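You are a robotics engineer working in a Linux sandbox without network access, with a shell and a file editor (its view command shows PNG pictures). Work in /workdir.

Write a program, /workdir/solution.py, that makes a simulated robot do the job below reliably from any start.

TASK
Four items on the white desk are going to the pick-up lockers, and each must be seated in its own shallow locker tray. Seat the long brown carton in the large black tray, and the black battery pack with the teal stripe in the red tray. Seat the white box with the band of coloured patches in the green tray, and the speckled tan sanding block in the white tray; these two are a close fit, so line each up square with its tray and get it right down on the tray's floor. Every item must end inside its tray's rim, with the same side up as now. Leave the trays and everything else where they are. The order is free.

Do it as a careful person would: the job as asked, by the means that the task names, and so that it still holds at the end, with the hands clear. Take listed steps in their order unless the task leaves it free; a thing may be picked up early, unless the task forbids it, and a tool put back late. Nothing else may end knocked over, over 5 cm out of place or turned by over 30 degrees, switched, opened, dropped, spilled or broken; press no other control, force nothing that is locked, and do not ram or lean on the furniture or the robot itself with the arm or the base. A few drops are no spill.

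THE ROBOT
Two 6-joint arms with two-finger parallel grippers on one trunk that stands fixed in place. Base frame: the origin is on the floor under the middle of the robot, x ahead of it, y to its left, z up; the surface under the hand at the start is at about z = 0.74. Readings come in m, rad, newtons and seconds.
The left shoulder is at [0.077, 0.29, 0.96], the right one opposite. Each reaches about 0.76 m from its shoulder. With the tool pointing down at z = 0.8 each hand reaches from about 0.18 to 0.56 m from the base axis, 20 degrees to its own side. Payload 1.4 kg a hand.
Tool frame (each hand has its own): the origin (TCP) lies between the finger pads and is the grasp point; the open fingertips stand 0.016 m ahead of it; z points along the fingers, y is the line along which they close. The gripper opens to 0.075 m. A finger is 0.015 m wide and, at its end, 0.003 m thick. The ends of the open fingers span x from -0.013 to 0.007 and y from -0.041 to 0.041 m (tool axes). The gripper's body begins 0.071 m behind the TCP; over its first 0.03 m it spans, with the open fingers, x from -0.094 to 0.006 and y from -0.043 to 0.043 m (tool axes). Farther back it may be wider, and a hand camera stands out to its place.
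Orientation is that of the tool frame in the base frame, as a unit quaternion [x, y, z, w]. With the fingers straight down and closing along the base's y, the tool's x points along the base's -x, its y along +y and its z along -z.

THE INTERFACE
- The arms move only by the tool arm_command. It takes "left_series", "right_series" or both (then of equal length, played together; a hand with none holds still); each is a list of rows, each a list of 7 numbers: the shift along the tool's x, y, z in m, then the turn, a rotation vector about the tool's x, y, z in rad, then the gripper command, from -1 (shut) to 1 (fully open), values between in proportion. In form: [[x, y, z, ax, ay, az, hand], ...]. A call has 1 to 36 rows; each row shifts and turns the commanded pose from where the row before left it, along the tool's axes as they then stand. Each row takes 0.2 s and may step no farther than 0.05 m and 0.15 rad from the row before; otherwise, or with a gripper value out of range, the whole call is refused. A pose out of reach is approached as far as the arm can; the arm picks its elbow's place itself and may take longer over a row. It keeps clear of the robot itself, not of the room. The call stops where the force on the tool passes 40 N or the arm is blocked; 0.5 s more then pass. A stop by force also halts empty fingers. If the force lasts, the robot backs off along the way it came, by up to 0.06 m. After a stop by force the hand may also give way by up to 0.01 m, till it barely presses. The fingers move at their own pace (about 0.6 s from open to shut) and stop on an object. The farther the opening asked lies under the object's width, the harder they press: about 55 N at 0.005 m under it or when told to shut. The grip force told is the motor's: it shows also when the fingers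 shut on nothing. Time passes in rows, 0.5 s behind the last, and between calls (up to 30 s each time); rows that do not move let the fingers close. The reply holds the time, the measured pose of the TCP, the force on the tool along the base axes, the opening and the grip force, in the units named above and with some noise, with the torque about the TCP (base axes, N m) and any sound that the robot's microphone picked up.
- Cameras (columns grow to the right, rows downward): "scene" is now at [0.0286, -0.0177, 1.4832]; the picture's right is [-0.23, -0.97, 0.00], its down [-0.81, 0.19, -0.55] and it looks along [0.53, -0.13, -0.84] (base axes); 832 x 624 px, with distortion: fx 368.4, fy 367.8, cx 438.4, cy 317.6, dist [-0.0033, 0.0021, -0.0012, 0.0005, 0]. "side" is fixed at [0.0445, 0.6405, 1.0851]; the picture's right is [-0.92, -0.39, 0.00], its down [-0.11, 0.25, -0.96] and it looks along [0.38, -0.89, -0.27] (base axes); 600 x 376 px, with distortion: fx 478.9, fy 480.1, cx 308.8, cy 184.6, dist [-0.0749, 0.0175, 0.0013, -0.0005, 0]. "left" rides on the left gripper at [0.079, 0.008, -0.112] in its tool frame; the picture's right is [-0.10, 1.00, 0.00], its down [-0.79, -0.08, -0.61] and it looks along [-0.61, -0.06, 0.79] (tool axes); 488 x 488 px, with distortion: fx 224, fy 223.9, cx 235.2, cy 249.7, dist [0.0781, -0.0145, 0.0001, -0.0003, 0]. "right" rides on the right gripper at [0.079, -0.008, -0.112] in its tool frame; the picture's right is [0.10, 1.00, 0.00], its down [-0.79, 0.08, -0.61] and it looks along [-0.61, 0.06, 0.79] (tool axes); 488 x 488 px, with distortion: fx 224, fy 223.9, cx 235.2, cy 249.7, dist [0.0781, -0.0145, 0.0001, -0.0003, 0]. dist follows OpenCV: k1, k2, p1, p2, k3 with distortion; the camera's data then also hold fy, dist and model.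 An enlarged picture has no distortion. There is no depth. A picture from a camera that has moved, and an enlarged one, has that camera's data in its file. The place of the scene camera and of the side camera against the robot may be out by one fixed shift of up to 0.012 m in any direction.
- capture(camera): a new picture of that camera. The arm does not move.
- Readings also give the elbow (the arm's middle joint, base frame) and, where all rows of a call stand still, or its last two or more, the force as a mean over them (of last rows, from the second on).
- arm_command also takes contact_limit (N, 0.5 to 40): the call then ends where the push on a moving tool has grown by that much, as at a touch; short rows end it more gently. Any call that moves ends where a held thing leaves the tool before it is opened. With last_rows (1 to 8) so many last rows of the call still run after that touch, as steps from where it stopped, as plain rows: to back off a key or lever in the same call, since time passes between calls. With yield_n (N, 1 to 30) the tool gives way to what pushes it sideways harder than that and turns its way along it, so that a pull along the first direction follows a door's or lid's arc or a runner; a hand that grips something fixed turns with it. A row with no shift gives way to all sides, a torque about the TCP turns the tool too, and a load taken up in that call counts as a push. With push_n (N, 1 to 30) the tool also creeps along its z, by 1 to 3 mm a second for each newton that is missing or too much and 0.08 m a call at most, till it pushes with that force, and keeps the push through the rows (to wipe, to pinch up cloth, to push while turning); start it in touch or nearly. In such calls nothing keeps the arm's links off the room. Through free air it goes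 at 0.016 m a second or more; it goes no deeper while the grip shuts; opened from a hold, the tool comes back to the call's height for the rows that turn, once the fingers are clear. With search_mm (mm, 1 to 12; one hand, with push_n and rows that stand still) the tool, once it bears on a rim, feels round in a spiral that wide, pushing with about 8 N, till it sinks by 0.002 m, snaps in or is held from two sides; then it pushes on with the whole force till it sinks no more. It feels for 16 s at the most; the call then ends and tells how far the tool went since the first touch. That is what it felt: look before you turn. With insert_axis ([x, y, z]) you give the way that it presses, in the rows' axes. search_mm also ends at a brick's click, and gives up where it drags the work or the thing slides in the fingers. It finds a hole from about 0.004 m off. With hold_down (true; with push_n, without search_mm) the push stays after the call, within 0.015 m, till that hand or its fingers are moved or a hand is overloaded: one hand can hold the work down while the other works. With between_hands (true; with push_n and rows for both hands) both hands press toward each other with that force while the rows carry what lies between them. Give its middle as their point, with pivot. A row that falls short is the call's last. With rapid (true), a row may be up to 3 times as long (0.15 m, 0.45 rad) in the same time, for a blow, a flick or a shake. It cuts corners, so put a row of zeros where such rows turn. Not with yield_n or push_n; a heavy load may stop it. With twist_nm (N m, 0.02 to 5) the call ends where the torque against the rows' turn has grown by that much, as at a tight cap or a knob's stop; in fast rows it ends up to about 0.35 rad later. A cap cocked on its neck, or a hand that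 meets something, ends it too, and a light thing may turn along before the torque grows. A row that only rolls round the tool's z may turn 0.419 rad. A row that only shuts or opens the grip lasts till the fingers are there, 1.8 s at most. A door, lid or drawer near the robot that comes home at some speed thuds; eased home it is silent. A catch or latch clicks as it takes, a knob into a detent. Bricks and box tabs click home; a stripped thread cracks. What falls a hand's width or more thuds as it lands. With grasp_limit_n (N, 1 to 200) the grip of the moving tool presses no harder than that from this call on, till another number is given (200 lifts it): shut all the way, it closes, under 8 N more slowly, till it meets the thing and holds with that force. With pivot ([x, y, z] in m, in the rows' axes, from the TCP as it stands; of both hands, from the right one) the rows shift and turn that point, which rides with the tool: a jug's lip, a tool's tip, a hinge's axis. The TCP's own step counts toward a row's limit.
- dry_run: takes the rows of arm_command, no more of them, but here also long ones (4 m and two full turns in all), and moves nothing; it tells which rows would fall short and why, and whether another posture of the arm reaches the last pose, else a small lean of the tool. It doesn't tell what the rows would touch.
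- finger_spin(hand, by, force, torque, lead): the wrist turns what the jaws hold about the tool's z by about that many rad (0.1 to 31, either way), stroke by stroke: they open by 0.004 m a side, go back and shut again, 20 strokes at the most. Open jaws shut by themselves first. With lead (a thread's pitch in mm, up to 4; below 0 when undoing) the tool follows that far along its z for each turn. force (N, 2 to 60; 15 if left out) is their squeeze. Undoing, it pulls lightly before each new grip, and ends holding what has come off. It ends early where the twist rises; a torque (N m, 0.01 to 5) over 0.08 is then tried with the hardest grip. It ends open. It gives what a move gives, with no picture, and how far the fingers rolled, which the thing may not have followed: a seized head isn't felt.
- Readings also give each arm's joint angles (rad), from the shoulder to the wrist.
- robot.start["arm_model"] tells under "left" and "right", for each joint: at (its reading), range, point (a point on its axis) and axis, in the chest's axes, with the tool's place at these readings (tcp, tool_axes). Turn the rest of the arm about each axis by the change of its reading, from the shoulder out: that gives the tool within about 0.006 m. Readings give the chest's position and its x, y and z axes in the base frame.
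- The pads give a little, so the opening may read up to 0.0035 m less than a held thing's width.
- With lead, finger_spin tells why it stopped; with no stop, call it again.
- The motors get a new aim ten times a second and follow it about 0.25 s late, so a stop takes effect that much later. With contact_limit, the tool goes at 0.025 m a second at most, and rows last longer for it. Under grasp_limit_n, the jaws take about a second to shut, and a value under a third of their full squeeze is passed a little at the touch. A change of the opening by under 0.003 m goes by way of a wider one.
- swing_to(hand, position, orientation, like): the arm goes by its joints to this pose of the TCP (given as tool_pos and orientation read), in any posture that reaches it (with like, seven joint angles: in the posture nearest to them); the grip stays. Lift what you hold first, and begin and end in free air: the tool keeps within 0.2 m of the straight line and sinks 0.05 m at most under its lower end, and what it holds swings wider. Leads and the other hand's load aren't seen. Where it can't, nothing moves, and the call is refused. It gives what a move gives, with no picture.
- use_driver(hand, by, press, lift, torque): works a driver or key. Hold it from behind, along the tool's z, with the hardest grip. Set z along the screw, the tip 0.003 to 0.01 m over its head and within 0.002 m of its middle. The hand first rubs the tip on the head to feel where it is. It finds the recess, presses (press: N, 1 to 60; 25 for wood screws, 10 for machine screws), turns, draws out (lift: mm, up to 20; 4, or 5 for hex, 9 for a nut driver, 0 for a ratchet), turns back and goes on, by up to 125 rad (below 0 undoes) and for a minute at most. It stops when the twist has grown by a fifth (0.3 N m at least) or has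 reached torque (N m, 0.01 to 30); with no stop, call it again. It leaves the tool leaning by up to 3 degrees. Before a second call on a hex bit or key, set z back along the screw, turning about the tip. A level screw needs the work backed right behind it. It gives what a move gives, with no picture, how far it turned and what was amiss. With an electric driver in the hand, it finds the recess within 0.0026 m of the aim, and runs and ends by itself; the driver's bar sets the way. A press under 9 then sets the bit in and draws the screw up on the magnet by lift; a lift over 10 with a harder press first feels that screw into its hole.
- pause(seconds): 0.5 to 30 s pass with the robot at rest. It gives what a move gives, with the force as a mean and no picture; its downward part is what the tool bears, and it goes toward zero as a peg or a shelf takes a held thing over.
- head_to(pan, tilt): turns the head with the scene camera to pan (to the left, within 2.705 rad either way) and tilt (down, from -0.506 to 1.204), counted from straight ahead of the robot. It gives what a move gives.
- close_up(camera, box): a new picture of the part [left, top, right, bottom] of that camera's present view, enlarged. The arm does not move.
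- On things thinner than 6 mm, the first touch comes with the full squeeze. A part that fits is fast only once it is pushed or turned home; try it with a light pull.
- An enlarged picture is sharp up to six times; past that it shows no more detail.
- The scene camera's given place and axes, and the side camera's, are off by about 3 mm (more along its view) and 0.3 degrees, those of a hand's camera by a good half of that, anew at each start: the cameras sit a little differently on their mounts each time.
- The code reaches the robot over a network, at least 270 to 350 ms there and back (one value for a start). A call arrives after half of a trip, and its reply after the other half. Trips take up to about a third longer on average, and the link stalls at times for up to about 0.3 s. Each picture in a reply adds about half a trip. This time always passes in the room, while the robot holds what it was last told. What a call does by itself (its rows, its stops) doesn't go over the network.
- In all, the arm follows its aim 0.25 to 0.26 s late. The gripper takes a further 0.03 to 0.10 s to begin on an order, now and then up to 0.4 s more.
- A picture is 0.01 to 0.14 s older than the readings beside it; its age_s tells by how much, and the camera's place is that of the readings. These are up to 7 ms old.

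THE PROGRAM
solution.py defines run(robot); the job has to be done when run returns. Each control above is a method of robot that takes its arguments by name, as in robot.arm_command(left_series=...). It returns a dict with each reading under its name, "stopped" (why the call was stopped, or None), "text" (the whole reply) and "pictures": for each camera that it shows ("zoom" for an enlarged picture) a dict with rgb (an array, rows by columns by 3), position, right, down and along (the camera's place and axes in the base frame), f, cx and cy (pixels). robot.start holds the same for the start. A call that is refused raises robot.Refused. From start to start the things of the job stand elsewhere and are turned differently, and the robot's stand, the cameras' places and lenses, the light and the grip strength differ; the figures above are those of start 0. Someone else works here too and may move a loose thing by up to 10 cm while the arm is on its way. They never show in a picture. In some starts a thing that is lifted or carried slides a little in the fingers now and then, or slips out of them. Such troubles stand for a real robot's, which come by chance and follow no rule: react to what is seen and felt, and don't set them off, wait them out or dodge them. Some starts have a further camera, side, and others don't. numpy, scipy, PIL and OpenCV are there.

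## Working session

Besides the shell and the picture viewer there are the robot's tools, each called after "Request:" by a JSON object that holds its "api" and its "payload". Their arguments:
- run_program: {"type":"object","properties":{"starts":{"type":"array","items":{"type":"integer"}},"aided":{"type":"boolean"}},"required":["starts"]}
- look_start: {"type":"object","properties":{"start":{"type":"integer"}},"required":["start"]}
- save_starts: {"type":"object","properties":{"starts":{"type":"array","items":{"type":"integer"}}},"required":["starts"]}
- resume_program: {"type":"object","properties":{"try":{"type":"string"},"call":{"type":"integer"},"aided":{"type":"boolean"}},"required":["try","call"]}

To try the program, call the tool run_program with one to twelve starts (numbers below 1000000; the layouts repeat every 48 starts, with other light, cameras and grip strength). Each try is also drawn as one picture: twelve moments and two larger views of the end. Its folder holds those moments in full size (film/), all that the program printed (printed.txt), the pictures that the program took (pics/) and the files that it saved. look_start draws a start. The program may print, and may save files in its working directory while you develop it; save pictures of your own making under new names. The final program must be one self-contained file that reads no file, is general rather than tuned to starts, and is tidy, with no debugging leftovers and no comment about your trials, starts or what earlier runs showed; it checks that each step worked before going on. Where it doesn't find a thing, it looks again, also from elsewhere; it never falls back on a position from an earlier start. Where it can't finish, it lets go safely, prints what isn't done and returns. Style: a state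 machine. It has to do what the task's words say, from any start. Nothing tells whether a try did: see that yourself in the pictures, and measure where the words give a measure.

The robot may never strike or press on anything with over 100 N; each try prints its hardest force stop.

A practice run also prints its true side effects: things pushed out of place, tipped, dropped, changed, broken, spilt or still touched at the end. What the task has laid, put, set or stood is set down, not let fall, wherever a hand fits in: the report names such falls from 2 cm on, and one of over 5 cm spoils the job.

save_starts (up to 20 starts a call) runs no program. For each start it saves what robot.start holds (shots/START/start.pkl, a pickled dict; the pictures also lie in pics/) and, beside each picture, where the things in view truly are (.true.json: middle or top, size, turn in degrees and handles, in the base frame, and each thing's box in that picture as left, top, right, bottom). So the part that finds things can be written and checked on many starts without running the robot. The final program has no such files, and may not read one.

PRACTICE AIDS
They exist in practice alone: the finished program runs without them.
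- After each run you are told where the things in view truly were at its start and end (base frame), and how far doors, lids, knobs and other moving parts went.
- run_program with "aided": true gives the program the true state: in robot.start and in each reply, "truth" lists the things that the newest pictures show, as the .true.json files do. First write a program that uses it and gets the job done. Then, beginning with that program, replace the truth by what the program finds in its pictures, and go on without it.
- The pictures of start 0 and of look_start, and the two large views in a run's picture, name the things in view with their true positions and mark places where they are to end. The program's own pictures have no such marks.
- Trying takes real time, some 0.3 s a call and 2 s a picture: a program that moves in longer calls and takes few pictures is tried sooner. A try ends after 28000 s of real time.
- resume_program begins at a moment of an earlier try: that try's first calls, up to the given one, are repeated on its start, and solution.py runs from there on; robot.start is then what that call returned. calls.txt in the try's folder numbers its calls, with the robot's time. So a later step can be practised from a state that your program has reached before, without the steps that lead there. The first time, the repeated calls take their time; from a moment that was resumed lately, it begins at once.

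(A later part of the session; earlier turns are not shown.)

```bash
cd /workdir && cat src/a_head.py src/b_vision.py
```

```text
"""Seat four items in their locker trays.

The head camera maps the desk.  A hand camera, matched against that map, tells where the hand
and the item in it truly are, and the arm is steered by it.  A state machine moves one item at
a time and ends only when a last survey shows every item seated.
"""
import itertools
from collections import Counter
from dataclasses import dataclass

import cv2
import numpy as np
from scipy.spatial.transform import Rotation

DESK_Z = 0.74
TRAY_WALL = 0.003
TRAY_FLOOR = 0.004
UP = np.array([0.0, 0.0, 1.0])


@dataclass(frozen=True)
class Shape:
    """Length, width and height of a thing, the radii of its upright, upper and lower edges, how far its
    colour tells it from its surroundings (0 to 1), and the heights of lines that run round its sides."""
    size: tuple
    corner: float
    upper: float
    lower: float
    distinct: float
    hollow: bool = False
    lines: tuple = ()

    @property
    def band(self):
        """The height at which the colour of the sides is judged."""
        return np.mean(self.lines) if self.lines else 0.67 * self.size[2]


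SHAPES = {
    "carton": Shape((0.160, 0.058, 0.052), 0.0007, 0.0007, 0.0005, 0.4),
    "battery": Shape((0.080, 0.056, 0.050), 0.006, 0.0055, 0.0055, 0.15, lines=(0.0345, 0.0435)),
    "white box": Shape((0.100, 0.060, 0.045), 0.0012, 0.0012, 0.0012, 0.0),
    "sanding block": Shape((0.110, 0.062, 0.030), 0.0025, 0.0025, 0.0025, 0.2),
    "black tray": Shape((0.200, 0.110, 0.020), 0.008, 0.0014, 0.005, 0.5, True),
    "red tray": Shape((0.120, 0.080, 0.016), 0.008, 0.0014, 0.005, 0.5, True),
    "green tray": Shape((0.120, 0.080, 0.016), 0.008, 0.0014, 0.005, 0.5, True),
    "white tray": Shape((0.120, 0.080, 0.016), 0.008, 0.0007, 0.0035, 0.0, True),
}
TRAY_OF = {"carton": "black tray", "white box": "green tray",
           "sanding block": "white tray", "battery": "red tray"}
CLOSE_FITS = ("white box", "sanding block")
PALE = ("white box", "sanding block", "white tray")    # the lamp's glare can bleach these
SQUEEZE = {"carton": 20, "white box": 28, "sanding block": 40, "battery": 45}    # newtons


# ---------------------------------------------------------------- poses (4 x 4 matrices)

def rot(vector):
    return Rotation.from_rotvec(vector).as_matrix()


def rotvec(matrix):
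    return Rotation.from_matrix(matrix).as_rotvec()


def pose(position=(0, 0, 0), axes=None):
    result = np.eye(4)
    result[:3, 3] = position
    if axes is not None:
        result[:3, :3] = axes
    return result


def turned(roll=0.0, pitch=0.0, yaw=0.0):
    """A turn given in degrees: pitch about y, then roll about x, then yaw about z."""
    return pose(axes=Rotation.from_euler("yxz", (pitch, roll, yaw), degrees=True).as_matrix())


def flat_pose(x, y, yaw, z=DESK_Z):
    return pose((x, y, z), rot(UP * yaw))


def inverse(frame):
    axes = frame[:3, :3].T
    return pose(-axes @ frame[:3, 3], axes)


def apply(frame, points):
    return np.asarray(points) @ frame[:3, :3].T + frame[:3, 3]


def apply_each(frames, points):
    return points @ np.swapaxes(frames[..., :3, :3], -1, -2) + frames[..., None, :3, 3]


def shifted(frame, shift):
    return pose(frame[:3, 3] + shift, frame[:3, :3])


def nudged(frame, step):
    """The frame shifted by step[:3] and turned about its origin by step[3:], in the outer axes."""
    return pose(frame[:3, 3] + step[:3], rot(step[3:]) @ frame[:3, :3])


def offset(frame, origin):
    """The step that nudges origin onto frame."""
    return np.r_[frame[:3, 3] - origin[:3, 3], rotvec(frame[:3, :3] @ origin[:3, :3].T)]


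def gap(frame, other):
    """The distance and the angle between two frames."""
    return np.linalg.norm(offset(frame, other).reshape(2, 3), axis=1)


def between(start, end, shift, turn):
    """Poses from start (left out) to end, in steps no longer than given."""
    count = max(1, int(np.ceil(max(gap(start, end) / (shift, turn)))))
    return [nudged(start, offset(end, start) * k / count) for k in range(1, count + 1)]


def yaw_of(frame):
    return np.arctan2(frame[1, 0], frame[0, 0])


def fold(angle):
    """The angle between two unsigned directions, from -90 to 90 degrees."""
    return (angle + np.pi / 2) % np.pi - np.pi / 2


def spread(shift, turn_degrees):
    """Standard deviations of a pose: three of its place and three of its turn."""
    return np.r_[np.broadcast_to(shift, 3), np.radians(np.broadcast_to(turn_degrees, 3))]


def unit(vectors):
    return vectors / np.maximum(np.linalg.norm(vectors, axis=-1, keepdims=True), 1e-12)


def corners_of(name, frame):
    """A thing's eight corners; those of its underside come first."""
    corners = np.array([(x, y, z) for z in (0, 1) for x in (-0.5, 0.5) for y in (-0.5, 0.5)])
    return apply(frame, corners * SHAPES[name].size)


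def without(things, *names):
    return {name: frame for name, frame in things.items() if name not in names}


# ---------------------------------------------------------------- pictures and edge models

class View:
    """An enlarged picture with its camera; the camera's x, y, z are right, down and along.
    mount is the camera's pose on what carries it."""

    def __init__(self, picture, mount=None):
        self.mount = pose() if mount is None else mount
        self.rgb = np.ascontiguousarray(picture["rgb"]).astype(np.float32)
        self.smooth = cv2.GaussianBlur(self.rgb, (0, 0), 0.8)
        self.focal = float(picture["f"])
        self.centre = np.array([picture["cx"], picture["cy"]], float)
        axes = np.column_stack([picture["right"], picture["down"], picture["along"]])
        self.camera = pose(picture["position"], Rotation.from_matrix(axes).as_matrix())
        self.hidden = np.zeros(self.rgb.shape[:2], np.uint8)
        brightest = np.maximum(np.percentile(self.smooth[::2, ::2, :2], 99.5, axis=(0, 1)), 200)
        self.glare = np.all(self.smooth[..., :2] > brightest - 12, axis=2).astype(np.float32)
        self._colours = {}

    @property
    def carrier(self):
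        return self.camera @ inverse(self.mount)

    def project(self, points, camera=None):
        camera = self.camera if camera is None else camera
        local = (np.asarray(points) - camera[:3, 3]) @ camera[:3, :3]
        return self.centre + self.focal * local[..., :2] / np.maximum(local[..., 2:], 1e-3)

    def shows(self, pixels, border=3):
        height, width = self.hidden.shape
        u, v = np.rint(pixels).astype(int).T
        inside = (u >= border) & (u < width - border) & (v >= border) & (v < height - border)
        return inside & (self.hidden[np.clip(v, 0, height - 1), np.clip(u, 0, width - 1)] == 0)

    def colour(self, name):
        """How much each pixel looks like the named thing, from 0 to 1."""
        if not self._colours:
            self._colours = colour_maps(cv2.GaussianBlur(self.rgb, (0, 0), 1.5))
        return self._colours[name]

    def side_colour(self, name, axis):
        """The same for an item's ends (axis 0) or long sides, which keep their colour where glare bleaches
        its top.  The coloured patches cover both ends of the white box, but only one of its long sides."""
        if name == "white box":
            return 1 - self.colour("carton") if axis else self.colour("patches")
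        return self.colour("stripe" if name == "battery" else "carton")


def ramp(values, low, high):
    return np.clip((values - low) / (high - low), 0, 1).astype(np.float32)


def colour_maps(rgb):
    """Colour likelihoods.  The light's tint is taken, for each brightness, from the pale pixels."""
    top = rgb.max(axis=2)
    pale = rgb.min(axis=2) > 0.72 * top
    levels, tints = [], []
    for level in range(60, 256, 15):
        band = rgb[::2, ::2][(pale & (np.abs(top - level) < 12))[::2, ::2]]
        if len(band) > 150:
            levels.append(level)
            tints.append(np.median(band / band.max(axis=1, keepdims=True), axis=0))
    if levels:
        rgb = rgb / np.dstack([np.interp(top, levels, channel) for channel in np.transpose(tints)])
    red, green, blue = np.moveaxis(rgb.astype(np.float32), 2, 0)
    top = rgb.max(axis=2) + 8
    vivid = 1 - (rgb.min(axis=2) + 8) / top
    warmth = (red - blue) / top
    yellowish = ramp((green - blue) / (np.abs(red - blue) + 3), 0.15, 0.3) * ramp(red - green, -4, 2)
    brown = yellowish * ramp(warmth, 0.25, 0.4)
    white = ramp(vivid, 0.3, 0.15) * ramp(top, 50, 80) * ramp(red - blue, 30, 15)
    teal = (np.minimum(green, blue * 1.25) - red) / top * ramp((green - blue) / top, -0.1, 0)
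    shaded = ramp(top / cv2.dilate(top, np.ones((31, 31))), 0.8, 0.6)
    return {
        "carton": brown,
        "sanding block": yellowish * ramp(red - blue, 5, 14) * ramp(top, 90, 140),
        "battery": np.maximum(ramp(top, 225, 165) * ramp(vivid, 0.45, 0.3), ramp(teal, 0.1, 0.25)),
        "stripe": np.maximum(ramp(teal, 0.0, 0.1), ramp(top, 36, 24)),
        "white box": white,
        "patches": np.maximum.reduce([ramp(vivid, 0.08, 0.18), ramp(top, 110, 70), shaded]) * (1 - brown),
        "black tray": ramp(top, 85, 55) * ramp(vivid, 0.5, 0.35),
        "red tray": ramp((red - np.maximum(green, blue)) / top, 0.4, 0.55),
        "green tray": ramp((green - np.maximum(red, blue)) / top, 0.15, 0.3),
        "white tray": white,
    }


def sample(image, pixels):
    grid = np.asarray(pixels, np.float32).reshape(-1, pixels.shape[-2], 2)
    values = cv2.remap(image, grid, None, cv2.INTER_LINEAR, borderMode=cv2.BORDER_REPLICATE)
    return values.reshape(pixels.shape[:-1] + image.shape[2:])


class EdgeModel:
    """Short pieces of a thing's edges, about the middle of its underside."""
    PIECE = 0.007

    def __init__(self, shape):
        half, height = np.array(shape.size[:2]) / 2, shape.size[2]
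        walls = []
        for axis, sign in itertools.product((0, 1), (-1, 1)):
            out = sign * np.eye(3)[axis]
            walls.append((out * half[axis], np.eye(3)[1 - axis] * (half[1 - axis] - shape.corner - 0.001), out))
        if shape.corner > 0.005:
            for angle in np.radians(np.arange(22.5, 360, 45)):
                out = np.array([np.cos(angle), np.sin(angle), 0])
                centre = np.sign(out) * np.r_[half - shape.corner, 0]
                walls.append((centre + out * shape.corner * 0.98, np.cross(UP, out) * shape.corner * 0.35, out))
        edges = []
        for foot, reach, out in walls:
            edges.append((foot + UP * height, reach, UP, out, shape.upper, True))
            edges.append((foot, reach, -UP, out, shape.lower, True))
            edges += [(foot + UP * z, reach, out, out, 0.0, False) for z in shape.lines]
            if shape.hollow:
                edges.append((foot - out * TRAY_WALL + UP * height, reach, UP, -out, shape.upper, False))
        if not shape.hollow:
            for x, y in itertools.product((-1, 1), repeat=2):
                edges.append(((x * half[0], y * half[1], height / 2), UP * (height / 2 - shape.upper - 0.001),
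                              (x, 0, 0), (0, y, 0), shape.corner, True))
        rows = []
        for middle, reach, *rest in edges:
            count = max(1, round(2 * np.linalg.norm(reach) / self.PIECE))
            rows += [np.hstack([middle + reach * ((2 * k + 1) / count - 1), reach / count, *rest])
                     for k in range(count)]
        self.point, self.half_piece, self.face_a, self.face_b, self.radius, outer = np.split(
            np.array(rows), [3, 6, 9, 12, 13], axis=1)
        self.distinct = outer[:, 0] * shape.distinct
        grid = np.array(list(itertools.product(np.linspace(-0.8, 0.8, 7), np.linspace(-0.75, 0.75, 5))))
        self.top = np.c_[grid * half, np.full(len(grid), TRAY_FLOOR if shape.hollow else height)]
        self.sides, self.side_normals = np.stack([(foot + along * reach + UP * shape.band, out)
                                                  for foot, reach, out in walls[:4]
                                                  for along in np.linspace(-0.8, 0.8, 9)], axis=1)

    def seen_from(self, eye):
        """Which pieces face the eye, where their rounded edges appear, how crisp they are,
        and how surely the thing's colour ends at them."""
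        sight = unit(eye - self.point)
        a = np.sum(sight * self.face_a, axis=1, keepdims=True)
        b = np.sum(sight * self.face_b, axis=1, keepdims=True)
        crease = (a > 0) & (b > 0)
        normal = unit(np.where(crease, self.face_a + self.face_b, np.abs(b) * self.face_a + np.abs(a) * self.face_b))
        points = self.point + self.radius * (normal - self.face_a - self.face_b)
        crisp = np.where(crease, 1 / (1 + (self.radius / 0.002) ** 2), 1.0)
        return (np.maximum(a, b) > 0.06)[:, 0], points, crisp[:, 0], self.distinct * ~crease[:, 0]


MODELS = {name: EdgeModel(shape) for name, shape in SHAPES.items()}


def solids(name):
    """The boxes (low corner, high corner) that make up a thing."""
    length, width, height = SHAPES[name].size
    x, y, w = length / 2, width / 2, TRAY_WALL
    if not SHAPES[name].hollow:
        return [((-x, -y, 0), (x, y, height))]
    return [((-x, -y, 0), (w - x, y, height)), ((x - w, -y, 0), (x, y, height)),
            ((-x, -y, 0), (x, w - y, height)), ((-x, y - w, 0), (x, y, height))]


def covered(points, eye, things):
    """Which points lie behind one of the things (name: pose), seen from the eye."""
    result = np.zeros(len(points), bool)
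    for name, frame in things.items():
        local = inverse(frame)
        start, end = apply(local, points), apply(local, eye)
        way = np.where(np.abs(end - start) < 1e-9, 1e-9, end - start)
        grow = 0.0 if SHAPES[name].hollow else 0.0008
        for low, high in solids(name):
            a, b = (np.array(low) - grow - start) / way, (np.array(high) + grow - start) / way
            near, far = np.minimum(a, b).max(axis=1), np.maximum(a, b).min(axis=1)
            result |= (near < far) & (far > 0) & (near < 1)
    return result


class Pieces:
    """The edge pieces of some things (name: pose) that a view shows, and the picture's edges beside them."""

    def __init__(self, view, camera, things, occluders):
        parts = []
        everything = {**occluders, **things}
        for index, (name, frame) in enumerate(things.items()):
            model = MODELS[name]
            keep, points, crisp, distinct = model.seen_from(apply(inverse(frame), camera[:3, 3]))
            world = apply(frame, points)
            first, last = (view.project(apply(frame, points + s * model.half_piece), camera) for s in (-1, 1))
            keep &= view.shows(first) & view.shows(last) & (np.linalg.norm(last - first, axis=1) > 2)
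            keep &= (world - camera[:3, 3]) @ camera[:3, 2] > 0.02
            if keep.any():
                keep &= ~covered(world, camera[:3, 3], without(everything, name))
            normal = unit(last - first) @ np.array([[0.0, 1.0], [-1.0, 0.0]])
            middle = view.project(apply(frame, UP * SHAPES[name].size[2] / 2), camera)
            normal *= np.where(np.sum(normal * (first - middle), axis=1, keepdims=True) < 0, -1, 1)
            parts.append([part[keep] for part in (np.full(len(keep), index), points, world, crisp, distinct,
                                                  (last - first) / 2, normal)])
        (self.owner, self.points, self.world, self.crisp, self.distinct,
         self.tangent, self.normal) = map(np.concatenate, zip(*parts))
        self.pixels = view.project(self.world, camera)
        self.view, self.names = view, list(things)
        self.places = self.strength = None

    def __len__(self):
        return len(self.points)

    def search(self, reach):
        """Finds the edges within reach pixels across each piece: their places and strengths."""
        across = np.arange(-reach - 4, reach + 5, dtype=float)
        along = np.linspace(-1, 1, 7)
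        grid = (self.pixels[:, None, None] + along[:, None, None] * self.tangent[:, None, None]
                + across[:, None] * self.normal[:, None, None])
        profile = sample(self.view.smooth, grid).mean(axis=1)
        slope = (profile[:, 2:] - profile[:, :-2]) / 2
        size = np.sqrt(np.mean(slope ** 2, axis=2))
        sharp = np.sqrt(np.mean((slope[:, 3:-3] - (slope[:, :-6] + slope[:, 6:]) / 2) ** 2, axis=2))
        before, here, after = size[:, 2:-4], size[:, 3:-3], size[:, 4:-2]
        contrast = np.minimum(here, sharp) * ((here > before) & (here >= after))
        strength = contrast ** 2 / (contrast ** 2 + 1.0) * (0.55 + 0.45 * contrast / (contrast + 8))
        for index in np.unique(self.owner[self.distinct > 0]):
            own = self.owner == index
            colour = sample(self.view.colour(self.names[index]), grid[own, 3])
            ends_here = ramp(colour[:, 1:-7] - colour[:, 7:-1], 0.0, 0.5)
            strength[own] *= 1 - self.distinct[own, None] * (1 - ends_here)
        places = across[4:-4] + np.clip((after - before) / (2 * (2 * here - before - after) + 1e-6), -0.5, 0.5)
        best = np.argsort(-strength, axis=1)[:, :10]
        self.places = np.take_along_axis(places, best, 1)
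        self.strength = np.take_along_axis(strength, best, 1)

    def slopes(self, world, camera, origin):
        """Pixels that each piece moves across itself for a nudge of its thing about the origin."""
        local = apply(inverse(camera), world)
        depth = local[:, 2:]
        slope = np.c_[self.normal, -np.sum(self.normal * local[:, :2] / depth, axis=1)]
        slope = slope * self.view.focal / depth @ camera[:3, :3].T
        return np.c_[slope, np.cross(world - origin, slope)]


@dataclass
class Guess:
    """A pose to be refined, with the pose expected beforehand and its spread."""
    pose: np.ndarray
    spread: np.ndarray
    prior: np.ndarray = None

    def __post_init__(self):
        if self.prior is None:
            self.prior = self.pose


FIXED = spread(1e-6, 1e-4)


def best_step(pieces, slopes, deviation):
    """An annealed random search for the nudge that puts the most pieces on strong edges."""
    random = np.random.default_rng(0)
    typical = np.sqrt(np.mean((slopes * deviation) ** 2) * 6)
    reach = int(np.clip(3 * typical, 6, 50))
    pieces.search(reach)
    ticks = np.arange(-reach - 2, reach + 2.25, 0.5)
    steps = random.normal(size=(2500, 6)) * deviation
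    steps[0] = 0
    rows = np.arange(len(pieces))
    for width in np.geomspace(max(1.5, typical / 4), 1.1, 5):
        nearness = np.exp(-0.5 * ((ticks[:, None] - pieces.places[:, None]) / width) ** 2)
        table = ((pieces.strength[:, None] ** 2 * nearness).max(axis=2) * pieces.crisp[:, None]).astype(np.float32)
        table[:, [0, -1]] = 0
        columns = np.clip((steps @ slopes.T - ticks[0]) * 2 + 0.5, 0, len(ticks) - 1).astype(int)
        score = table[rows, columns].mean(axis=1) - 0.002 * np.sum((steps / deviation) ** 2, axis=1)
        parents = steps[np.argsort(-score)[:50]]
        firmness = slopes.T @ slopes / len(pieces) / (0.5 * width) ** 2 + np.diag(4 / deviation ** 2)
        scatter = np.linalg.inv(np.linalg.cholesky(firmness))
        steps = np.vstack([parents, np.repeat(parents, 24, axis=0) + random.normal(size=(1200, 6)) @ scatter])
    return parents[0]


def seek_thing(view, camera, name, frame, deviation, occluders):
    pieces = Pieces(view, camera, {name: frame}, occluders)
    if len(pieces) < 6:
        return frame
    return nudged(frame, best_step(pieces, pieces.slopes(pieces.world, camera, frame[:3, 3]), deviation))


def seek_carrier(view, carrier, deviation, things, occluders):
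    camera = carrier @ view.mount
    pieces = Pieces(view, camera, things, occluders)
    if len(pieces) < 6:
        return carrier
    return nudged(carrier, best_step(pieces, -pieces.slopes(pieces.world, camera, carrier[:3, 3]), deviation))


def fit_edges(view, carrier, guesses, occluders, widths=(1.6, 1.0)):
    """Refines the guesses for the camera's carrier and the things together, in place, until the things'
    edges lie on those of the picture.  widths: the blur (pixels) allowed in each round."""
    unknowns = [carrier] + list(guesses.values())
    stiffness = np.concatenate([1 / guess.spread ** 2 for guess in unknowns])
    for width in widths:
        things = {name: guess.pose for name, guess in guesses.items()}
        pieces = Pieces(view, carrier.pose @ view.mount, things, occluders)
        if not len(pieces):
            return
        pieces.search(int(2.5 * width + 2))
        for _ in range(4):
            camera = carrier.pose @ view.mount
            frames = np.array([guess.pose for guess in unknowns[1:]])[pieces.owner]
            world = np.einsum("nij,nj->ni", frames[:, :3, :3], pieces.points) + frames[:, :3, 3]
            moved = np.sum((view.project(world, camera) - pieces.pixels) * pieces.normal, axis=1)
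            misses = pieces.places - moved[:, None]
            odds = pieces.strength ** 2 * np.exp(-0.5 * (misses / width) ** 2)
            total = odds.sum(axis=1) + 1e-12
            weight = pieces.crisp * total / (total + 0.08) / (width ** 2 + 0.5)
            rows = np.zeros((len(pieces), len(unknowns), 6))
            rows[:, 0] = -pieces.slopes(world, camera, carrier.pose[:3, 3])
            rows[np.arange(len(pieces)), pieces.owner + 1] = pieces.slopes(world, camera, frames[:, :3, 3])
            rows = rows.reshape(len(pieces), -1)
            pull = stiffness * np.concatenate([offset(guess.prior, guess.pose) for guess in unknowns])
            pull += rows.T @ (weight * (odds * misses).sum(axis=1) / total)
            steps = np.linalg.solve(np.diag(stiffness) + rows.T @ (rows * weight[:, None]), pull)
            for guess, step in zip(unknowns, steps.reshape(-1, 6)):
                guess.pose = nudged(guess.pose, step)


@dataclass
class Match:
    """How well a thing fits a picture: the shares of its edges and of its colour that are found,
    and how many of its edge pieces are in sight."""
    edges: float
    colour: float
    count: float

    @property
    def score(self):
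        return self.edges * min(1.0, 0.4 + self.colour)

    @property
    def certainty(self):
        return self.score * min(1.0, self.count / 25)


def colour_share(view, camera, name, frame, occluders):
    """The share of a thing that shows its colour.  An item is judged by its sides as well as by its top,
    which is left out where the lamp bleaches it or, at a flat angle, is mirrored in it."""
    model, eye = MODELS[name], apply(inverse(frame), camera[:3, 3])
    top, sides = (view.project(apply(frame, points), camera) for points in (model.top, model.sides))

    def share(colour, points, weights):
        world = apply(frame, points)
        weights = weights * view.shows(view.project(world, camera))
        weights = weights * ~covered(world, camera[:3, 3], without(occluders, name))
        return float(np.average(colour, weights=weights)) if np.count_nonzero(weights) > 4 else 1.0

    top_colour, unbleached = sample(view.colour(name), top), (sample(view.glare, top) < 0.5) | (name not in PALE)
    if SHAPES[name].hollow:
        filled = any(TRAY_OF.get(item) == name and np.linalg.norm((place - frame)[:2, 3]) < 0.03
                     for item, place in occluders.items())
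        return 1.0 if filled else share(top_colour, model.top, unbleached)
    side_colour = np.where(model.side_normals[:, 0], *(sample(view.side_colour(name, axis), sides) for axis in (0, 1)))
    facing = np.sum(unit(eye - model.sides) * model.side_normals, axis=1)
    return min(share(top_colour, model.top, unbleached & (unit(eye - model.top)[:, 2] > 0.62)),
               share(side_colour, model.sides, np.maximum(facing - 0.2, 0)))


def match(view, camera, name, frame, occluders):
    pieces = Pieces(view, camera, {name: frame}, occluders)
    if len(pieces) < 4:
        return Match(0.0, 0.0, 0.0)
    pieces.search(4)
    found, weights = (pieces.strength * np.exp(-0.5 * (pieces.places / 1.3) ** 2)).max(axis=1), pieces.crisp
    if name in TRAY_OF:
        bleached = np.minimum(*(sample(view.glare, pieces.pixels + way * pieces.normal) for way in (-4, 4)))
        weights = weights * (1 - 0.65 * bleached)
    return Match(float(np.average(found, weights=weights)), colour_share(view, camera, name, frame, occluders),
                 float(weights.sum()))


def settle_on_edges(view, carrier, name, frame, deviation, occluders):
    """The best pose of one thing near the given one, and how well it fits."""
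    camera = carrier @ view.mount
    guess = Guess(seek_thing(view, camera, name, frame, deviation, occluders), 2 * deviation, frame)
    fit_edges(view, Guess(carrier, FIXED), {name: guess}, occluders)
    return guess.pose, match(view, camera, name, guess.pose, occluders)


def level_spread(shift, turn_degrees):
    return spread((shift, shift, 1e-6), (1e-4, 1e-4, turn_degrees))


def fill_hull(mask, pixels):
    cv2.fillConvexPoly(mask, cv2.convexHull(np.rint(np.clip(pixels, -5000, 5000)).astype(np.int32)), 1)
```

```bash
cd /workdir && cat src/c_survey.py
```

```text
# ---------------------------------------------------------------- finding things from the head camera

class TopView:
    """A level square of the room, seen from above and turned by any angle."""
    MIDDLE = np.array([0.52, -0.05])
    CELL = 0.002
    SIZE = 400

    def __init__(self, view, z):
        ticks = (np.arange(self.SIZE) - self.SIZE / 2) * self.CELL
        x, y = np.meshgrid(ticks + self.MIDDLE[0], ticks + self.MIDDLE[1])
        self.points = np.stack([x, y, np.full_like(x, z)], axis=-1)
        self.pixels = view.project(self.points)
        self.rgb = sample(cv2.GaussianBlur(view.rgb, (0, 0), 1.0), self.pixels)

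    def turned(self, image, yaw):
        half = self.SIZE / 2
        matrix = cv2.getRotationMatrix2D((half, half), np.degrees(yaw), 1.0)
        return cv2.warpAffine(image, matrix, (self.SIZE, self.SIZE), borderMode=cv2.BORDER_REPLICATE)

    def place(self, column, row, yaw):
        cells = np.array([column - self.SIZE / 2, row - self.SIZE / 2, 0])
        return self.MIDDLE + (rot(UP * yaw) @ cells)[:2] * self.CELL


def find_desk_corner(view):
    """The desk's near left corner, where two long edges between its pale top and the dark floor meet."""
    top = TopView(view, DESK_Z)
    light = cv2.blur(top.rgb.min(axis=2), (3, 3))
    light = light / (light + 80)
    step = np.array([[-1, 0, 0, 0, 0, 0, 1]], np.float32)
    front_edge = cv2.blur(cv2.filter2D(light, -1, step), (1, 165), anchor=(0, 164))
    left_edge = cv2.blur(cv2.filter2D(light, -1, -step.T), (150, 1), anchor=(0, 0))
    inside = cv2.blur(light, (150, 120), anchor=(0, 119))
    before, beside = cv2.blur(light, (20, 120), anchor=(19, 119)), cv2.blur(light, (110, 15), anchor=(0, 0))
    score = np.prod(np.maximum([front_edge, left_edge, inside - before, inside - beside], 0), axis=0)
    _, best, _, (column, row) = cv2.minMaxLoc(cv2.GaussianBlur(score * (top.points[..., 1] > -0.1), (0, 0), 2))
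    return top.place(column, row, 0.0) if best > 0.0008 else None


class OutlineFinder:
    """Searches the whole desk for the outline and colour of a thing that stands flat on it."""
    YAWS = np.radians(np.arange(-90, 90, 4.0))
    KERNEL = np.array([[0.25, -0.25, -0.5, 0, 0.5, 0.25, -0.25]], np.float32)

    def __init__(self, view, inset):
        self.view, self.inset = view, inset
        self.levels = {}

    def level(self, z):
        """The top view at this height and, for each yaw, its edges across x and across y.
        Glare counts as a faint edge, since it may hide one."""
        if z not in self.levels:
            top, edges = TopView(self.view, z), []
            faint = 1.5 * sample(self.view.glare, top.pixels)
            for yaw in self.YAWS:
                image, least = top.turned(top.rgb, yaw), top.turned(faint, yaw)
                slopes = (cv2.filter2D(cv2.blur(image, (1, 7)), -1, self.KERNEL),
                          cv2.filter2D(cv2.blur(image, (7, 1)), -1, self.KERNEL.T))
                sizes = [np.maximum(cv2.transform(np.abs(slope), np.full((1, 3), 1 / 3)), least) for slope in slopes]
                edges.append([(255 * size / (size + 4)).astype(np.uint8) for size in sizes])
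            self.levels[z] = top, edges
        return self.levels[z]

    def candidates(self, name, count, taken):
        """The likeliest poses.  taken marks pixels that belong to something else."""
        view, size, is_item = self.view, SHAPES[name].size, name in TRAY_OF
        (_, foot_edges), (top, top_edges) = self.level(DESK_Z), self.level(DESK_Z + size[2])
        colour = np.maximum(view.colour(name), view.glare * (is_item and name in PALE))
        colour = sample(colour * (taken == 0), top.pixels)
        band = TopView(view, DESK_Z + SHAPES[name].band).pixels
        side_colours = [cv2.dilate(sample(view.side_colour(name, axis), band), np.ones((3, 3))) for axis in (0, 1)]
        allowed = (self.inset(top.points) > 0).astype(np.float32)
        halves = [int(round(side / 2 / top.CELL)) for side in size[:2]]
        cells = np.arange(top.SIZE, dtype=np.float32) - top.SIZE / 2
        ranked = []
        for yaw, upper, lower in zip(self.YAWS, top_edges, foot_edges):
            eye = rot(-UP * yaw)[:2, :2] @ (view.camera[:2, 3] - top.MIDDLE) / top.CELL
            outline, outline_length, sides, sides_length = 0, 0, 0, 1e-3
            for axis in (0, 1):
                span = 2 * halves[1 - axis] - 7
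                lines = [cv2.blur(image.astype(np.float32), (1, span) if axis == 0 else (span, 1))
                         for image in (upper[axis], lower[axis], top.turned(side_colours[axis], yaw))]
                for sign in (-1, 1):
                    faces_eye = np.expand_dims(sign * (eye[axis] - cells) > halves[axis] + 40, axis).astype(np.float32)
                    upper_line, lower_line, side = (np.roll(line, -sign * halves[axis], 1 - axis) for line in lines)
                    outline = outline + upper_line + lower_line * faces_eye
                    outline_length = outline_length + faces_eye + 1
                    sides, sides_length = sides + side * faces_eye, sides_length + faces_eye
            fill = cv2.blur(top.turned(colour, yaw), (2 * halves[0] - 3, 2 * halves[1] - 3))
            if is_item:
                fill = np.minimum(fill, 0.25 + sides / sides_length)
            score = outline / outline_length * np.minimum(1, 1.3 * fill) * top.turned(allowed, yaw)
            for _ in range(3):
                _, best, _, (column, row) = cv2.minMaxLoc(score)
                ranked.append((best, *top.place(column, row, yaw), yaw))
                cv2.circle(score, (column, row), 8, 0, -1)
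        chosen = []
        for _, x, y, yaw in sorted(ranked, reverse=True):
            if all(np.hypot(x - cx, y - cy) > 0.008 or abs(fold(yaw - cyaw)) > 0.2 for cx, cy, cyaw in chosen):
                chosen.append((x, y, yaw))
        return [flat_pose(*candidate) for candidate in chosen[:count]]
```

```bash
cd /workdir && cat src/d_hand.py src/e_arm.py
```

```text
# ---------------------------------------------------------------- the gripper's shape (tool axes)

FULL_OPENING = 0.075
FINGER_FRONT = 0.007
# Cuts across a finger: their z, the x of the slanted back edge, and the finger's thickness.
FINGER_SECTIONS = ((0.016, -0.010, 0.003), (0.006, -0.021, 0.005), (-0.008, -0.036, 0.010),
                   (-0.024, -0.053, 0.020), (-0.036, -0.066, 0.032), (-0.066, -0.094, 0.034))


def finger_outline(opening, side):
    return np.array([[(x, side * (opening / 2 + y), z) for x in (back, FINGER_FRONT) for y in (0, thickness)]
                     for z, back, thickness in FINGER_SECTIONS])


def hand_spheres(opening):
    """Rows of x, y, z and radius that outline the fingers, the gripper's body and its camera."""
    fingers = np.vstack([finger_outline(opening, side).reshape(-1, 3) for side in (-1, 1)])
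    body = [(x, y, -0.09, 0.02) for x in (-0.076, -0.044, -0.012) for y in (-0.028, 0, 0.028)]
    rest = [(-0.044, 0, -0.13, 0.038), (-0.044, 0, -0.166, 0.04), (0.04, 0, -0.125, 0.01), (0.088, 0, -0.123, 0.02)]
    return np.vstack([np.c_[fingers, np.zeros(len(fingers))], body, rest])


def hide(view, hulls, angle=0.02):
    """Marks the part of a hand camera's view that some convex bodies cover, and an angle round them."""
    mask, margin = np.zeros_like(view.hidden), 2 * int(view.focal * angle) + 1
    for hull in hulls:
        fill_hull(mask, view.project(hull, view.mount))
    view.hidden |= cv2.dilate(mask, np.ones((margin, margin), np.uint8))


def hide_palm(view):
    hide(view, [list(itertools.product((-0.094, 0.014), (-0.055, 0.055), (-0.062, -0.10)))])


def hide_fingers(view, opening):
    outlines = [finger_outline(opening, side) for side in (-1, 1)]
    hide(view, [np.vstack(pair) for sections in outlines for pair in zip(sections, sections[1:])])


# ---------------------------------------------------------------- the arms

class Kinematics:
    """One arm in closed form.  Joint values here are: swing, shoulder pitch from upright, elbow bend,
    wrist pitch, wrist side angle and tool roll."""
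    SHOULDER_OUT = 0.02
    UPPER_ARM = 0.264
    FOREARM = np.hypot(0.245, 0.06)
    FOREARM_RISE = np.arctan2(0.06, 0.245)
    WRIST = 0.074
    WRIST_IN_TOOL = np.array([-0.044, 0.0, -0.1664])
    LOW = np.array([-1.6, -1.50, FOREARM_RISE + 0.1, -1.53, -1.5, -2.05])
    HIGH = np.array([1.6, 2.03, 3.0, 1.53, 1.5, 2.05])

    def __init__(self, base):
        self.base = np.asarray(base, float)

    def solve(self, tools):
        """Joint values for tool poses, and by how much each pose lies within the stretched arm's reach."""
        x, z = tools[..., :3, 0], tools[..., :3, 2]
        wrist = tools[..., :3, 3] + tools[..., :3, :3] @ self.WRIST_IN_TOOL - self.base
        swing = np.arctan2(wrist[..., 1], wrist[..., 0])
        outward = np.stack([np.cos(swing), np.sin(swing), 0 * swing], axis=-1)
        sideways = np.cross(UP, outward)
        pitch = np.arctan2(-z[..., 2], np.sum(z * outward, axis=-1))
        side = np.arcsin(np.clip(np.sum(z * sideways, axis=-1), -1, 1))
        under = -np.sin(pitch)[..., None] * outward - np.cos(pitch)[..., None] * UP
        roll = np.arctan2(np.sum(np.cross(under, x) * z, axis=-1), np.sum(under * x, axis=-1))
        out = np.hypot(wrist[..., 0], wrist[..., 1]) - self.SHOULDER_OUT - self.WRIST * np.cos(pitch)
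        up = wrist[..., 2] + self.WRIST * np.sin(pitch)
        cosine = (out ** 2 + up ** 2 - self.UPPER_ARM ** 2 - self.FOREARM ** 2) / (2 * self.UPPER_ARM * self.FOREARM)
        bend = np.arccos(np.clip(cosine, -1, 1))
        shoulder = np.arctan2(out, up) - np.arctan2(self.FOREARM * np.sin(bend),
                                                    self.UPPER_ARM + self.FOREARM * np.cos(bend))
        elbow = bend + self.FOREARM_RISE
        joints = np.stack([swing, shoulder, elbow, pitch - shoulder - elbow + np.pi / 2, side, roll], axis=-1)
        return joints, self.UPPER_ARM + self.FOREARM - np.hypot(out, up)

    def play(self, joints):
        """The angle between the joints and the nearest end of their ranges; the straight elbow doesn't count."""
        return np.minimum(np.delete(joints - self.LOW, 2, axis=-1).min(axis=-1), (self.HIGH - joints).min(axis=-1))

    def links(self, joints):
        """The places of the elbow and of the wrist's pitch joint."""
        swing, shoulder, elbow = np.moveaxis(joints[..., :3, None], -2, 0)
        outward = np.concatenate([np.cos(swing), np.sin(swing), 0 * swing], axis=-1)
        forearm = shoulder + elbow - self.FOREARM_RISE
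        elbow_at = (self.base + outward * (self.SHOULDER_OUT + self.UPPER_ARM * np.sin(shoulder))
                    + UP * self.UPPER_ARM * np.cos(shoulder))
        return elbow_at, elbow_at + self.FOREARM * (outward * np.sin(forearm) + UP * np.cos(forearm))

    def tool(self, joints):
        wrist = rot(UP * joints[0]) @ rot([0, joints[1:4].sum() - np.pi / 2, 0])
        axes = wrist @ rot(UP * joints[4]) @ rot([0, np.pi / 2, 0]) @ rot(UP * joints[5])
        return pose(self.links(joints)[1] + wrist[:, 0] * self.WRIST - axes @ self.WRIST_IN_TOOL, axes)


class Halted(Exception):
    """A move ended early."""


class Arm:
    """Steers one arm by its true pose, which is its reading plus the error last seen by its camera."""
    PARKED = np.array([0.0, -0.9, 2.12, 1.13, 0.0, 0.0])
    FRICTION = np.radians([0.19, 0.68, 0.34, 0.28, 0.2, 0.21])    # how far each moving joint trails its aim
    MOST_SAG = 0.1
    MOST_FORCE = 22
    MOST_SIDE_LAG = 0.0095    # the swing bears no weight, so only a touch holds the wrist this far from its aim
    MOST_DOWN_LAG = 0.03     # and only a touch holds the tool this far above its aim
    FULL_REACH = 0.0035    # reach to spare; as the elbow straightens, the force readings become useless
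    EASY_REACH = 0.008
    CLOSE_UP = [44, 0, 444, 340]

    def __init__(self, robot, side):
        self.robot, self.side, self.reply = robot, side, robot.start
        points = np.array(robot.start["arm_model"][side]["point"]) + robot.start["chest position"]
        self.kinematics = Kinematics((*points[0, :2], points[1, 2]))
        self.mount = inverse(self.reading) @ View(robot.start["pictures"][side]).camera
        self.command, self.grip = self.reading, 1.0
        self.error, self.sag = np.zeros(6), np.zeros(6)
        self.last_seen = None    # the reading at which the camera last found the tool's true pose
        self.wariness = 1.0      # how much a plan counts the nearness of furniture
        self.located = self.parked = self.settled = False

    @property
    def reading(self):
        axes = Rotation.from_quat(self.reply[self.side + "_orientation"]).as_matrix()
        return pose(self.reply[self.side + "_tool_pos"], axes)

    @property
    def tool(self):
        return nudged(self.reading, self.error)

    @property
    def opening(self):
        return self.reply[self.side + "_grip_width"]

    @property
    def bump(self):
        """The force at which a move near a thing ends.  A stretched arm's friction alone reads as much more."""
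        return 20 if self.kinematics.solve(self.reading)[1] > 0.08 else 31

    def as_read(self, tools):
        """What the readings would be with the tool truly at these poses."""
        readings = np.array(tools)
        readings[..., :3, 3] -= self.error[:3]
        readings[..., :3, :3] = rot(-self.error[3:]) @ readings[..., :3, :3]
        return readings

    def solve(self, tools):
        """Joint values that bring the tool truly to these poses, and the reach to spare."""
        return self.kinematics.solve(self.as_read(tools))

    def drawn_in(self, tools, spare=EASY_REACH):
        """The poses, moved toward the shoulder where they leave less reach to spare than given."""
        tools = np.array(tools)
        for _ in range(4):
            excess = np.maximum(spare - self.solve(tools)[1], 0)
            tools[..., :3, 3] += unit((self.kinematics.base - tools[..., :3, 3]) * (1, 1, 0)) * excess[..., None]
        return tools

    def joint_path(self, *stations):
        """Poses on straight lines through the given joint values."""
        return [nudged(self.kinematics.tool(joints), self.error) for start, end in zip(stations, stations[1:])
                for joints in np.linspace(start, end, 2 + int(np.abs(end - start).max() / 0.08))[1:]]

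    def send(self, commands, **options):
        stations = [self.command]
        for command in commands:
            stations += between(stations[-1], command, 0.045, 0.14)
        self.settled = False
        for first in range(0, len(stations) - 1, 36):
            batch = stations[first:first + 37]
            rows = [[*offset(inverse(start) @ end, pose()).tolist(), self.grip] for start, end in zip(batch, batch[1:])]
            self.reply = self.robot.arm_command(**{self.side + "_series": rows}, **options)
            self.command = batch[-1]
            fell_short = any("out of reach" in key for key in self.reply)
            if self.reply["stopped"] or (fell_short and gap(self.command, self.reading)[0] > 0.05):
                self.command = self.reading
                raise Halted(self.reply["stopped"] or "out of reach")

    def follow(self, path, **options):
        """Moves along true poses.  Each soft joint is aimed ahead by its sag and by its friction,
        and turns slowly under a load, so that the tool doesn't dip."""
        self.settle()
        here = self.kinematics.solve(self.reading)[0]
        lag = self.kinematics.solve(self.command)[0] - here
        self.sag = self.sag.clip(lag - self.FRICTION, lag + self.FRICTION).clip(-self.MOST_SAG, self.MOST_SAG)
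        lead, commands, pace = lag - self.sag, [], 0.03 if self.grip < 0 else 0.09
        for station in self.solve(path)[0]:
            lead = np.clip(lead + self.FRICTION * (station - here) / 0.003, -self.FRICTION, self.FRICTION)
            steps = np.linspace(here, station, 2 + int(np.abs(station - here)[1:4].max() / pace))[1:]
            commands += [self.kinematics.tool(np.clip(joints + self.sag + lead, Kinematics.LOW, Kinematics.HIGH))
                         for joints in steps]
            here = station
        self.parked = False
        self.send(commands, **options)
        self.settle()
        if self.presses():
            self.relax()
            raise Halted("the arm presses on something")

    def presses(self):
        wrist, aim = ((apply(frame, Kinematics.WRIST_IN_TOOL) - self.kinematics.base) * (1, 1, 0)
                      for frame in (self.reading, self.command))
        return (np.linalg.norm(np.cross(unit(wrist), aim)) > self.MOST_SIDE_LAG
                or self.reading[2, 3] - self.command[2, 3] > self.MOST_DOWN_LAG
                or np.linalg.norm(self.reply[self.side + "_wrist_force"]) > self.MOST_FORCE)

    def move_to(self, tool, step=0.015, **options):
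        self.settle()
        self.follow(between(self.tool, self.drawn_in(tool, self.FULL_REACH), step, 4 * step), **options)

    def rise(self, height):
        self.settle()
        self.steer(self.drawn_in(shifted(self.tool, UP * height)), 0.008, 0.01, 2)

    def relax(self):
        """Aims the motors at where the tool is, so that it neither presses nor bears its load."""
        self.settle()
        self.send([self.reading])
        self.sag = np.zeros(6)

    def unjam(self):
        """A joint that was forced past its range blocks all rows; a swing upward by the joints frees it."""
        self.settle()
        joints = self.kinematics.solve(self.reading)[0]
        if self.kinematics.play(joints) < -0.005:
            joints[1] -= 0.15
            goal = self.kinematics.tool(np.clip(joints, Kinematics.LOW + 0.1, Kinematics.HIGH - 0.1))
            self.reply = self.robot.swing_to(hand=self.side, position=goal[:3, 3].tolist(),
                                             orientation=Rotation.from_matrix(goal[:3, :3]).as_quat().tolist(),
                                             like=self.reply[self.side + "_joint angles"])
            self.command, self.settled = goal, False
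            self.settle()

    def settle(self):
        """Waits until the arm stands still."""
        for _ in range(8):
            if self.settled:
                return
            before = self.reading
            self.reply = self.robot.pause(seconds=0.5)
            self.settled = np.all(gap(before, self.reading) < (0.0005, 0.004))

    def steer(self, tool, tolerance, step=0.006, rounds=3, **options):
        """Moves to a pose, and corrects by the readings until it is within the tolerance."""
        tool = self.drawn_in(tool, self.FULL_REACH)
        for _ in range(rounds):
            self.settle()
            if np.all(gap(tool, self.tool) < (tolerance, 8 * tolerance)):
                return
            self.move_to(tool, step, **options)
            if "contact_limit" in options and self.tool[2, 3] > tool[2, 3] + 0.021:
                self.relax()
                raise Halted("the hand rests on something")

    def set_opening(self, opening, **options):
        self.grip = float(np.clip(2 * opening / FULL_OPENING - 1, -1, 1))
        self.send([self.command], **options)
        self.settle()

    def open_to(self, opening):
        """Opens the fingers.  If something stops them from outside, they give way again so as not to lift it."""
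        self.set_opening(opening)
        if self.opening < opening - 0.002:
            self.set_opening(self.opening - 0.0035)

    def park(self):
        """Folds the arm straight back toward its shoulder, then swings it out of the head camera's view."""
        if not self.parked:
            self.settle()
            joints = self.solve(self.tool)[0]
            self.follow(self.joint_path(joints, np.r_[joints[0], self.PARKED[1:]], self.PARKED))
            self.parked = True
            self.settle()
            if gap(self.command, self.reading)[0] > 0.008:
                self.command = self.reading

    def picture(self):
        """A view from the hand's camera, placed by the true pose of the tool."""
        self.settle()
        self.reply = {**self.reply, **self.robot.close_up(camera=self.side, box=self.CLOSE_UP)}
        view = View(self.reply["pictures"]["zoom"], self.mount)
        view.camera = self.tool @ self.mount
        hide_palm(view)
        return view
```

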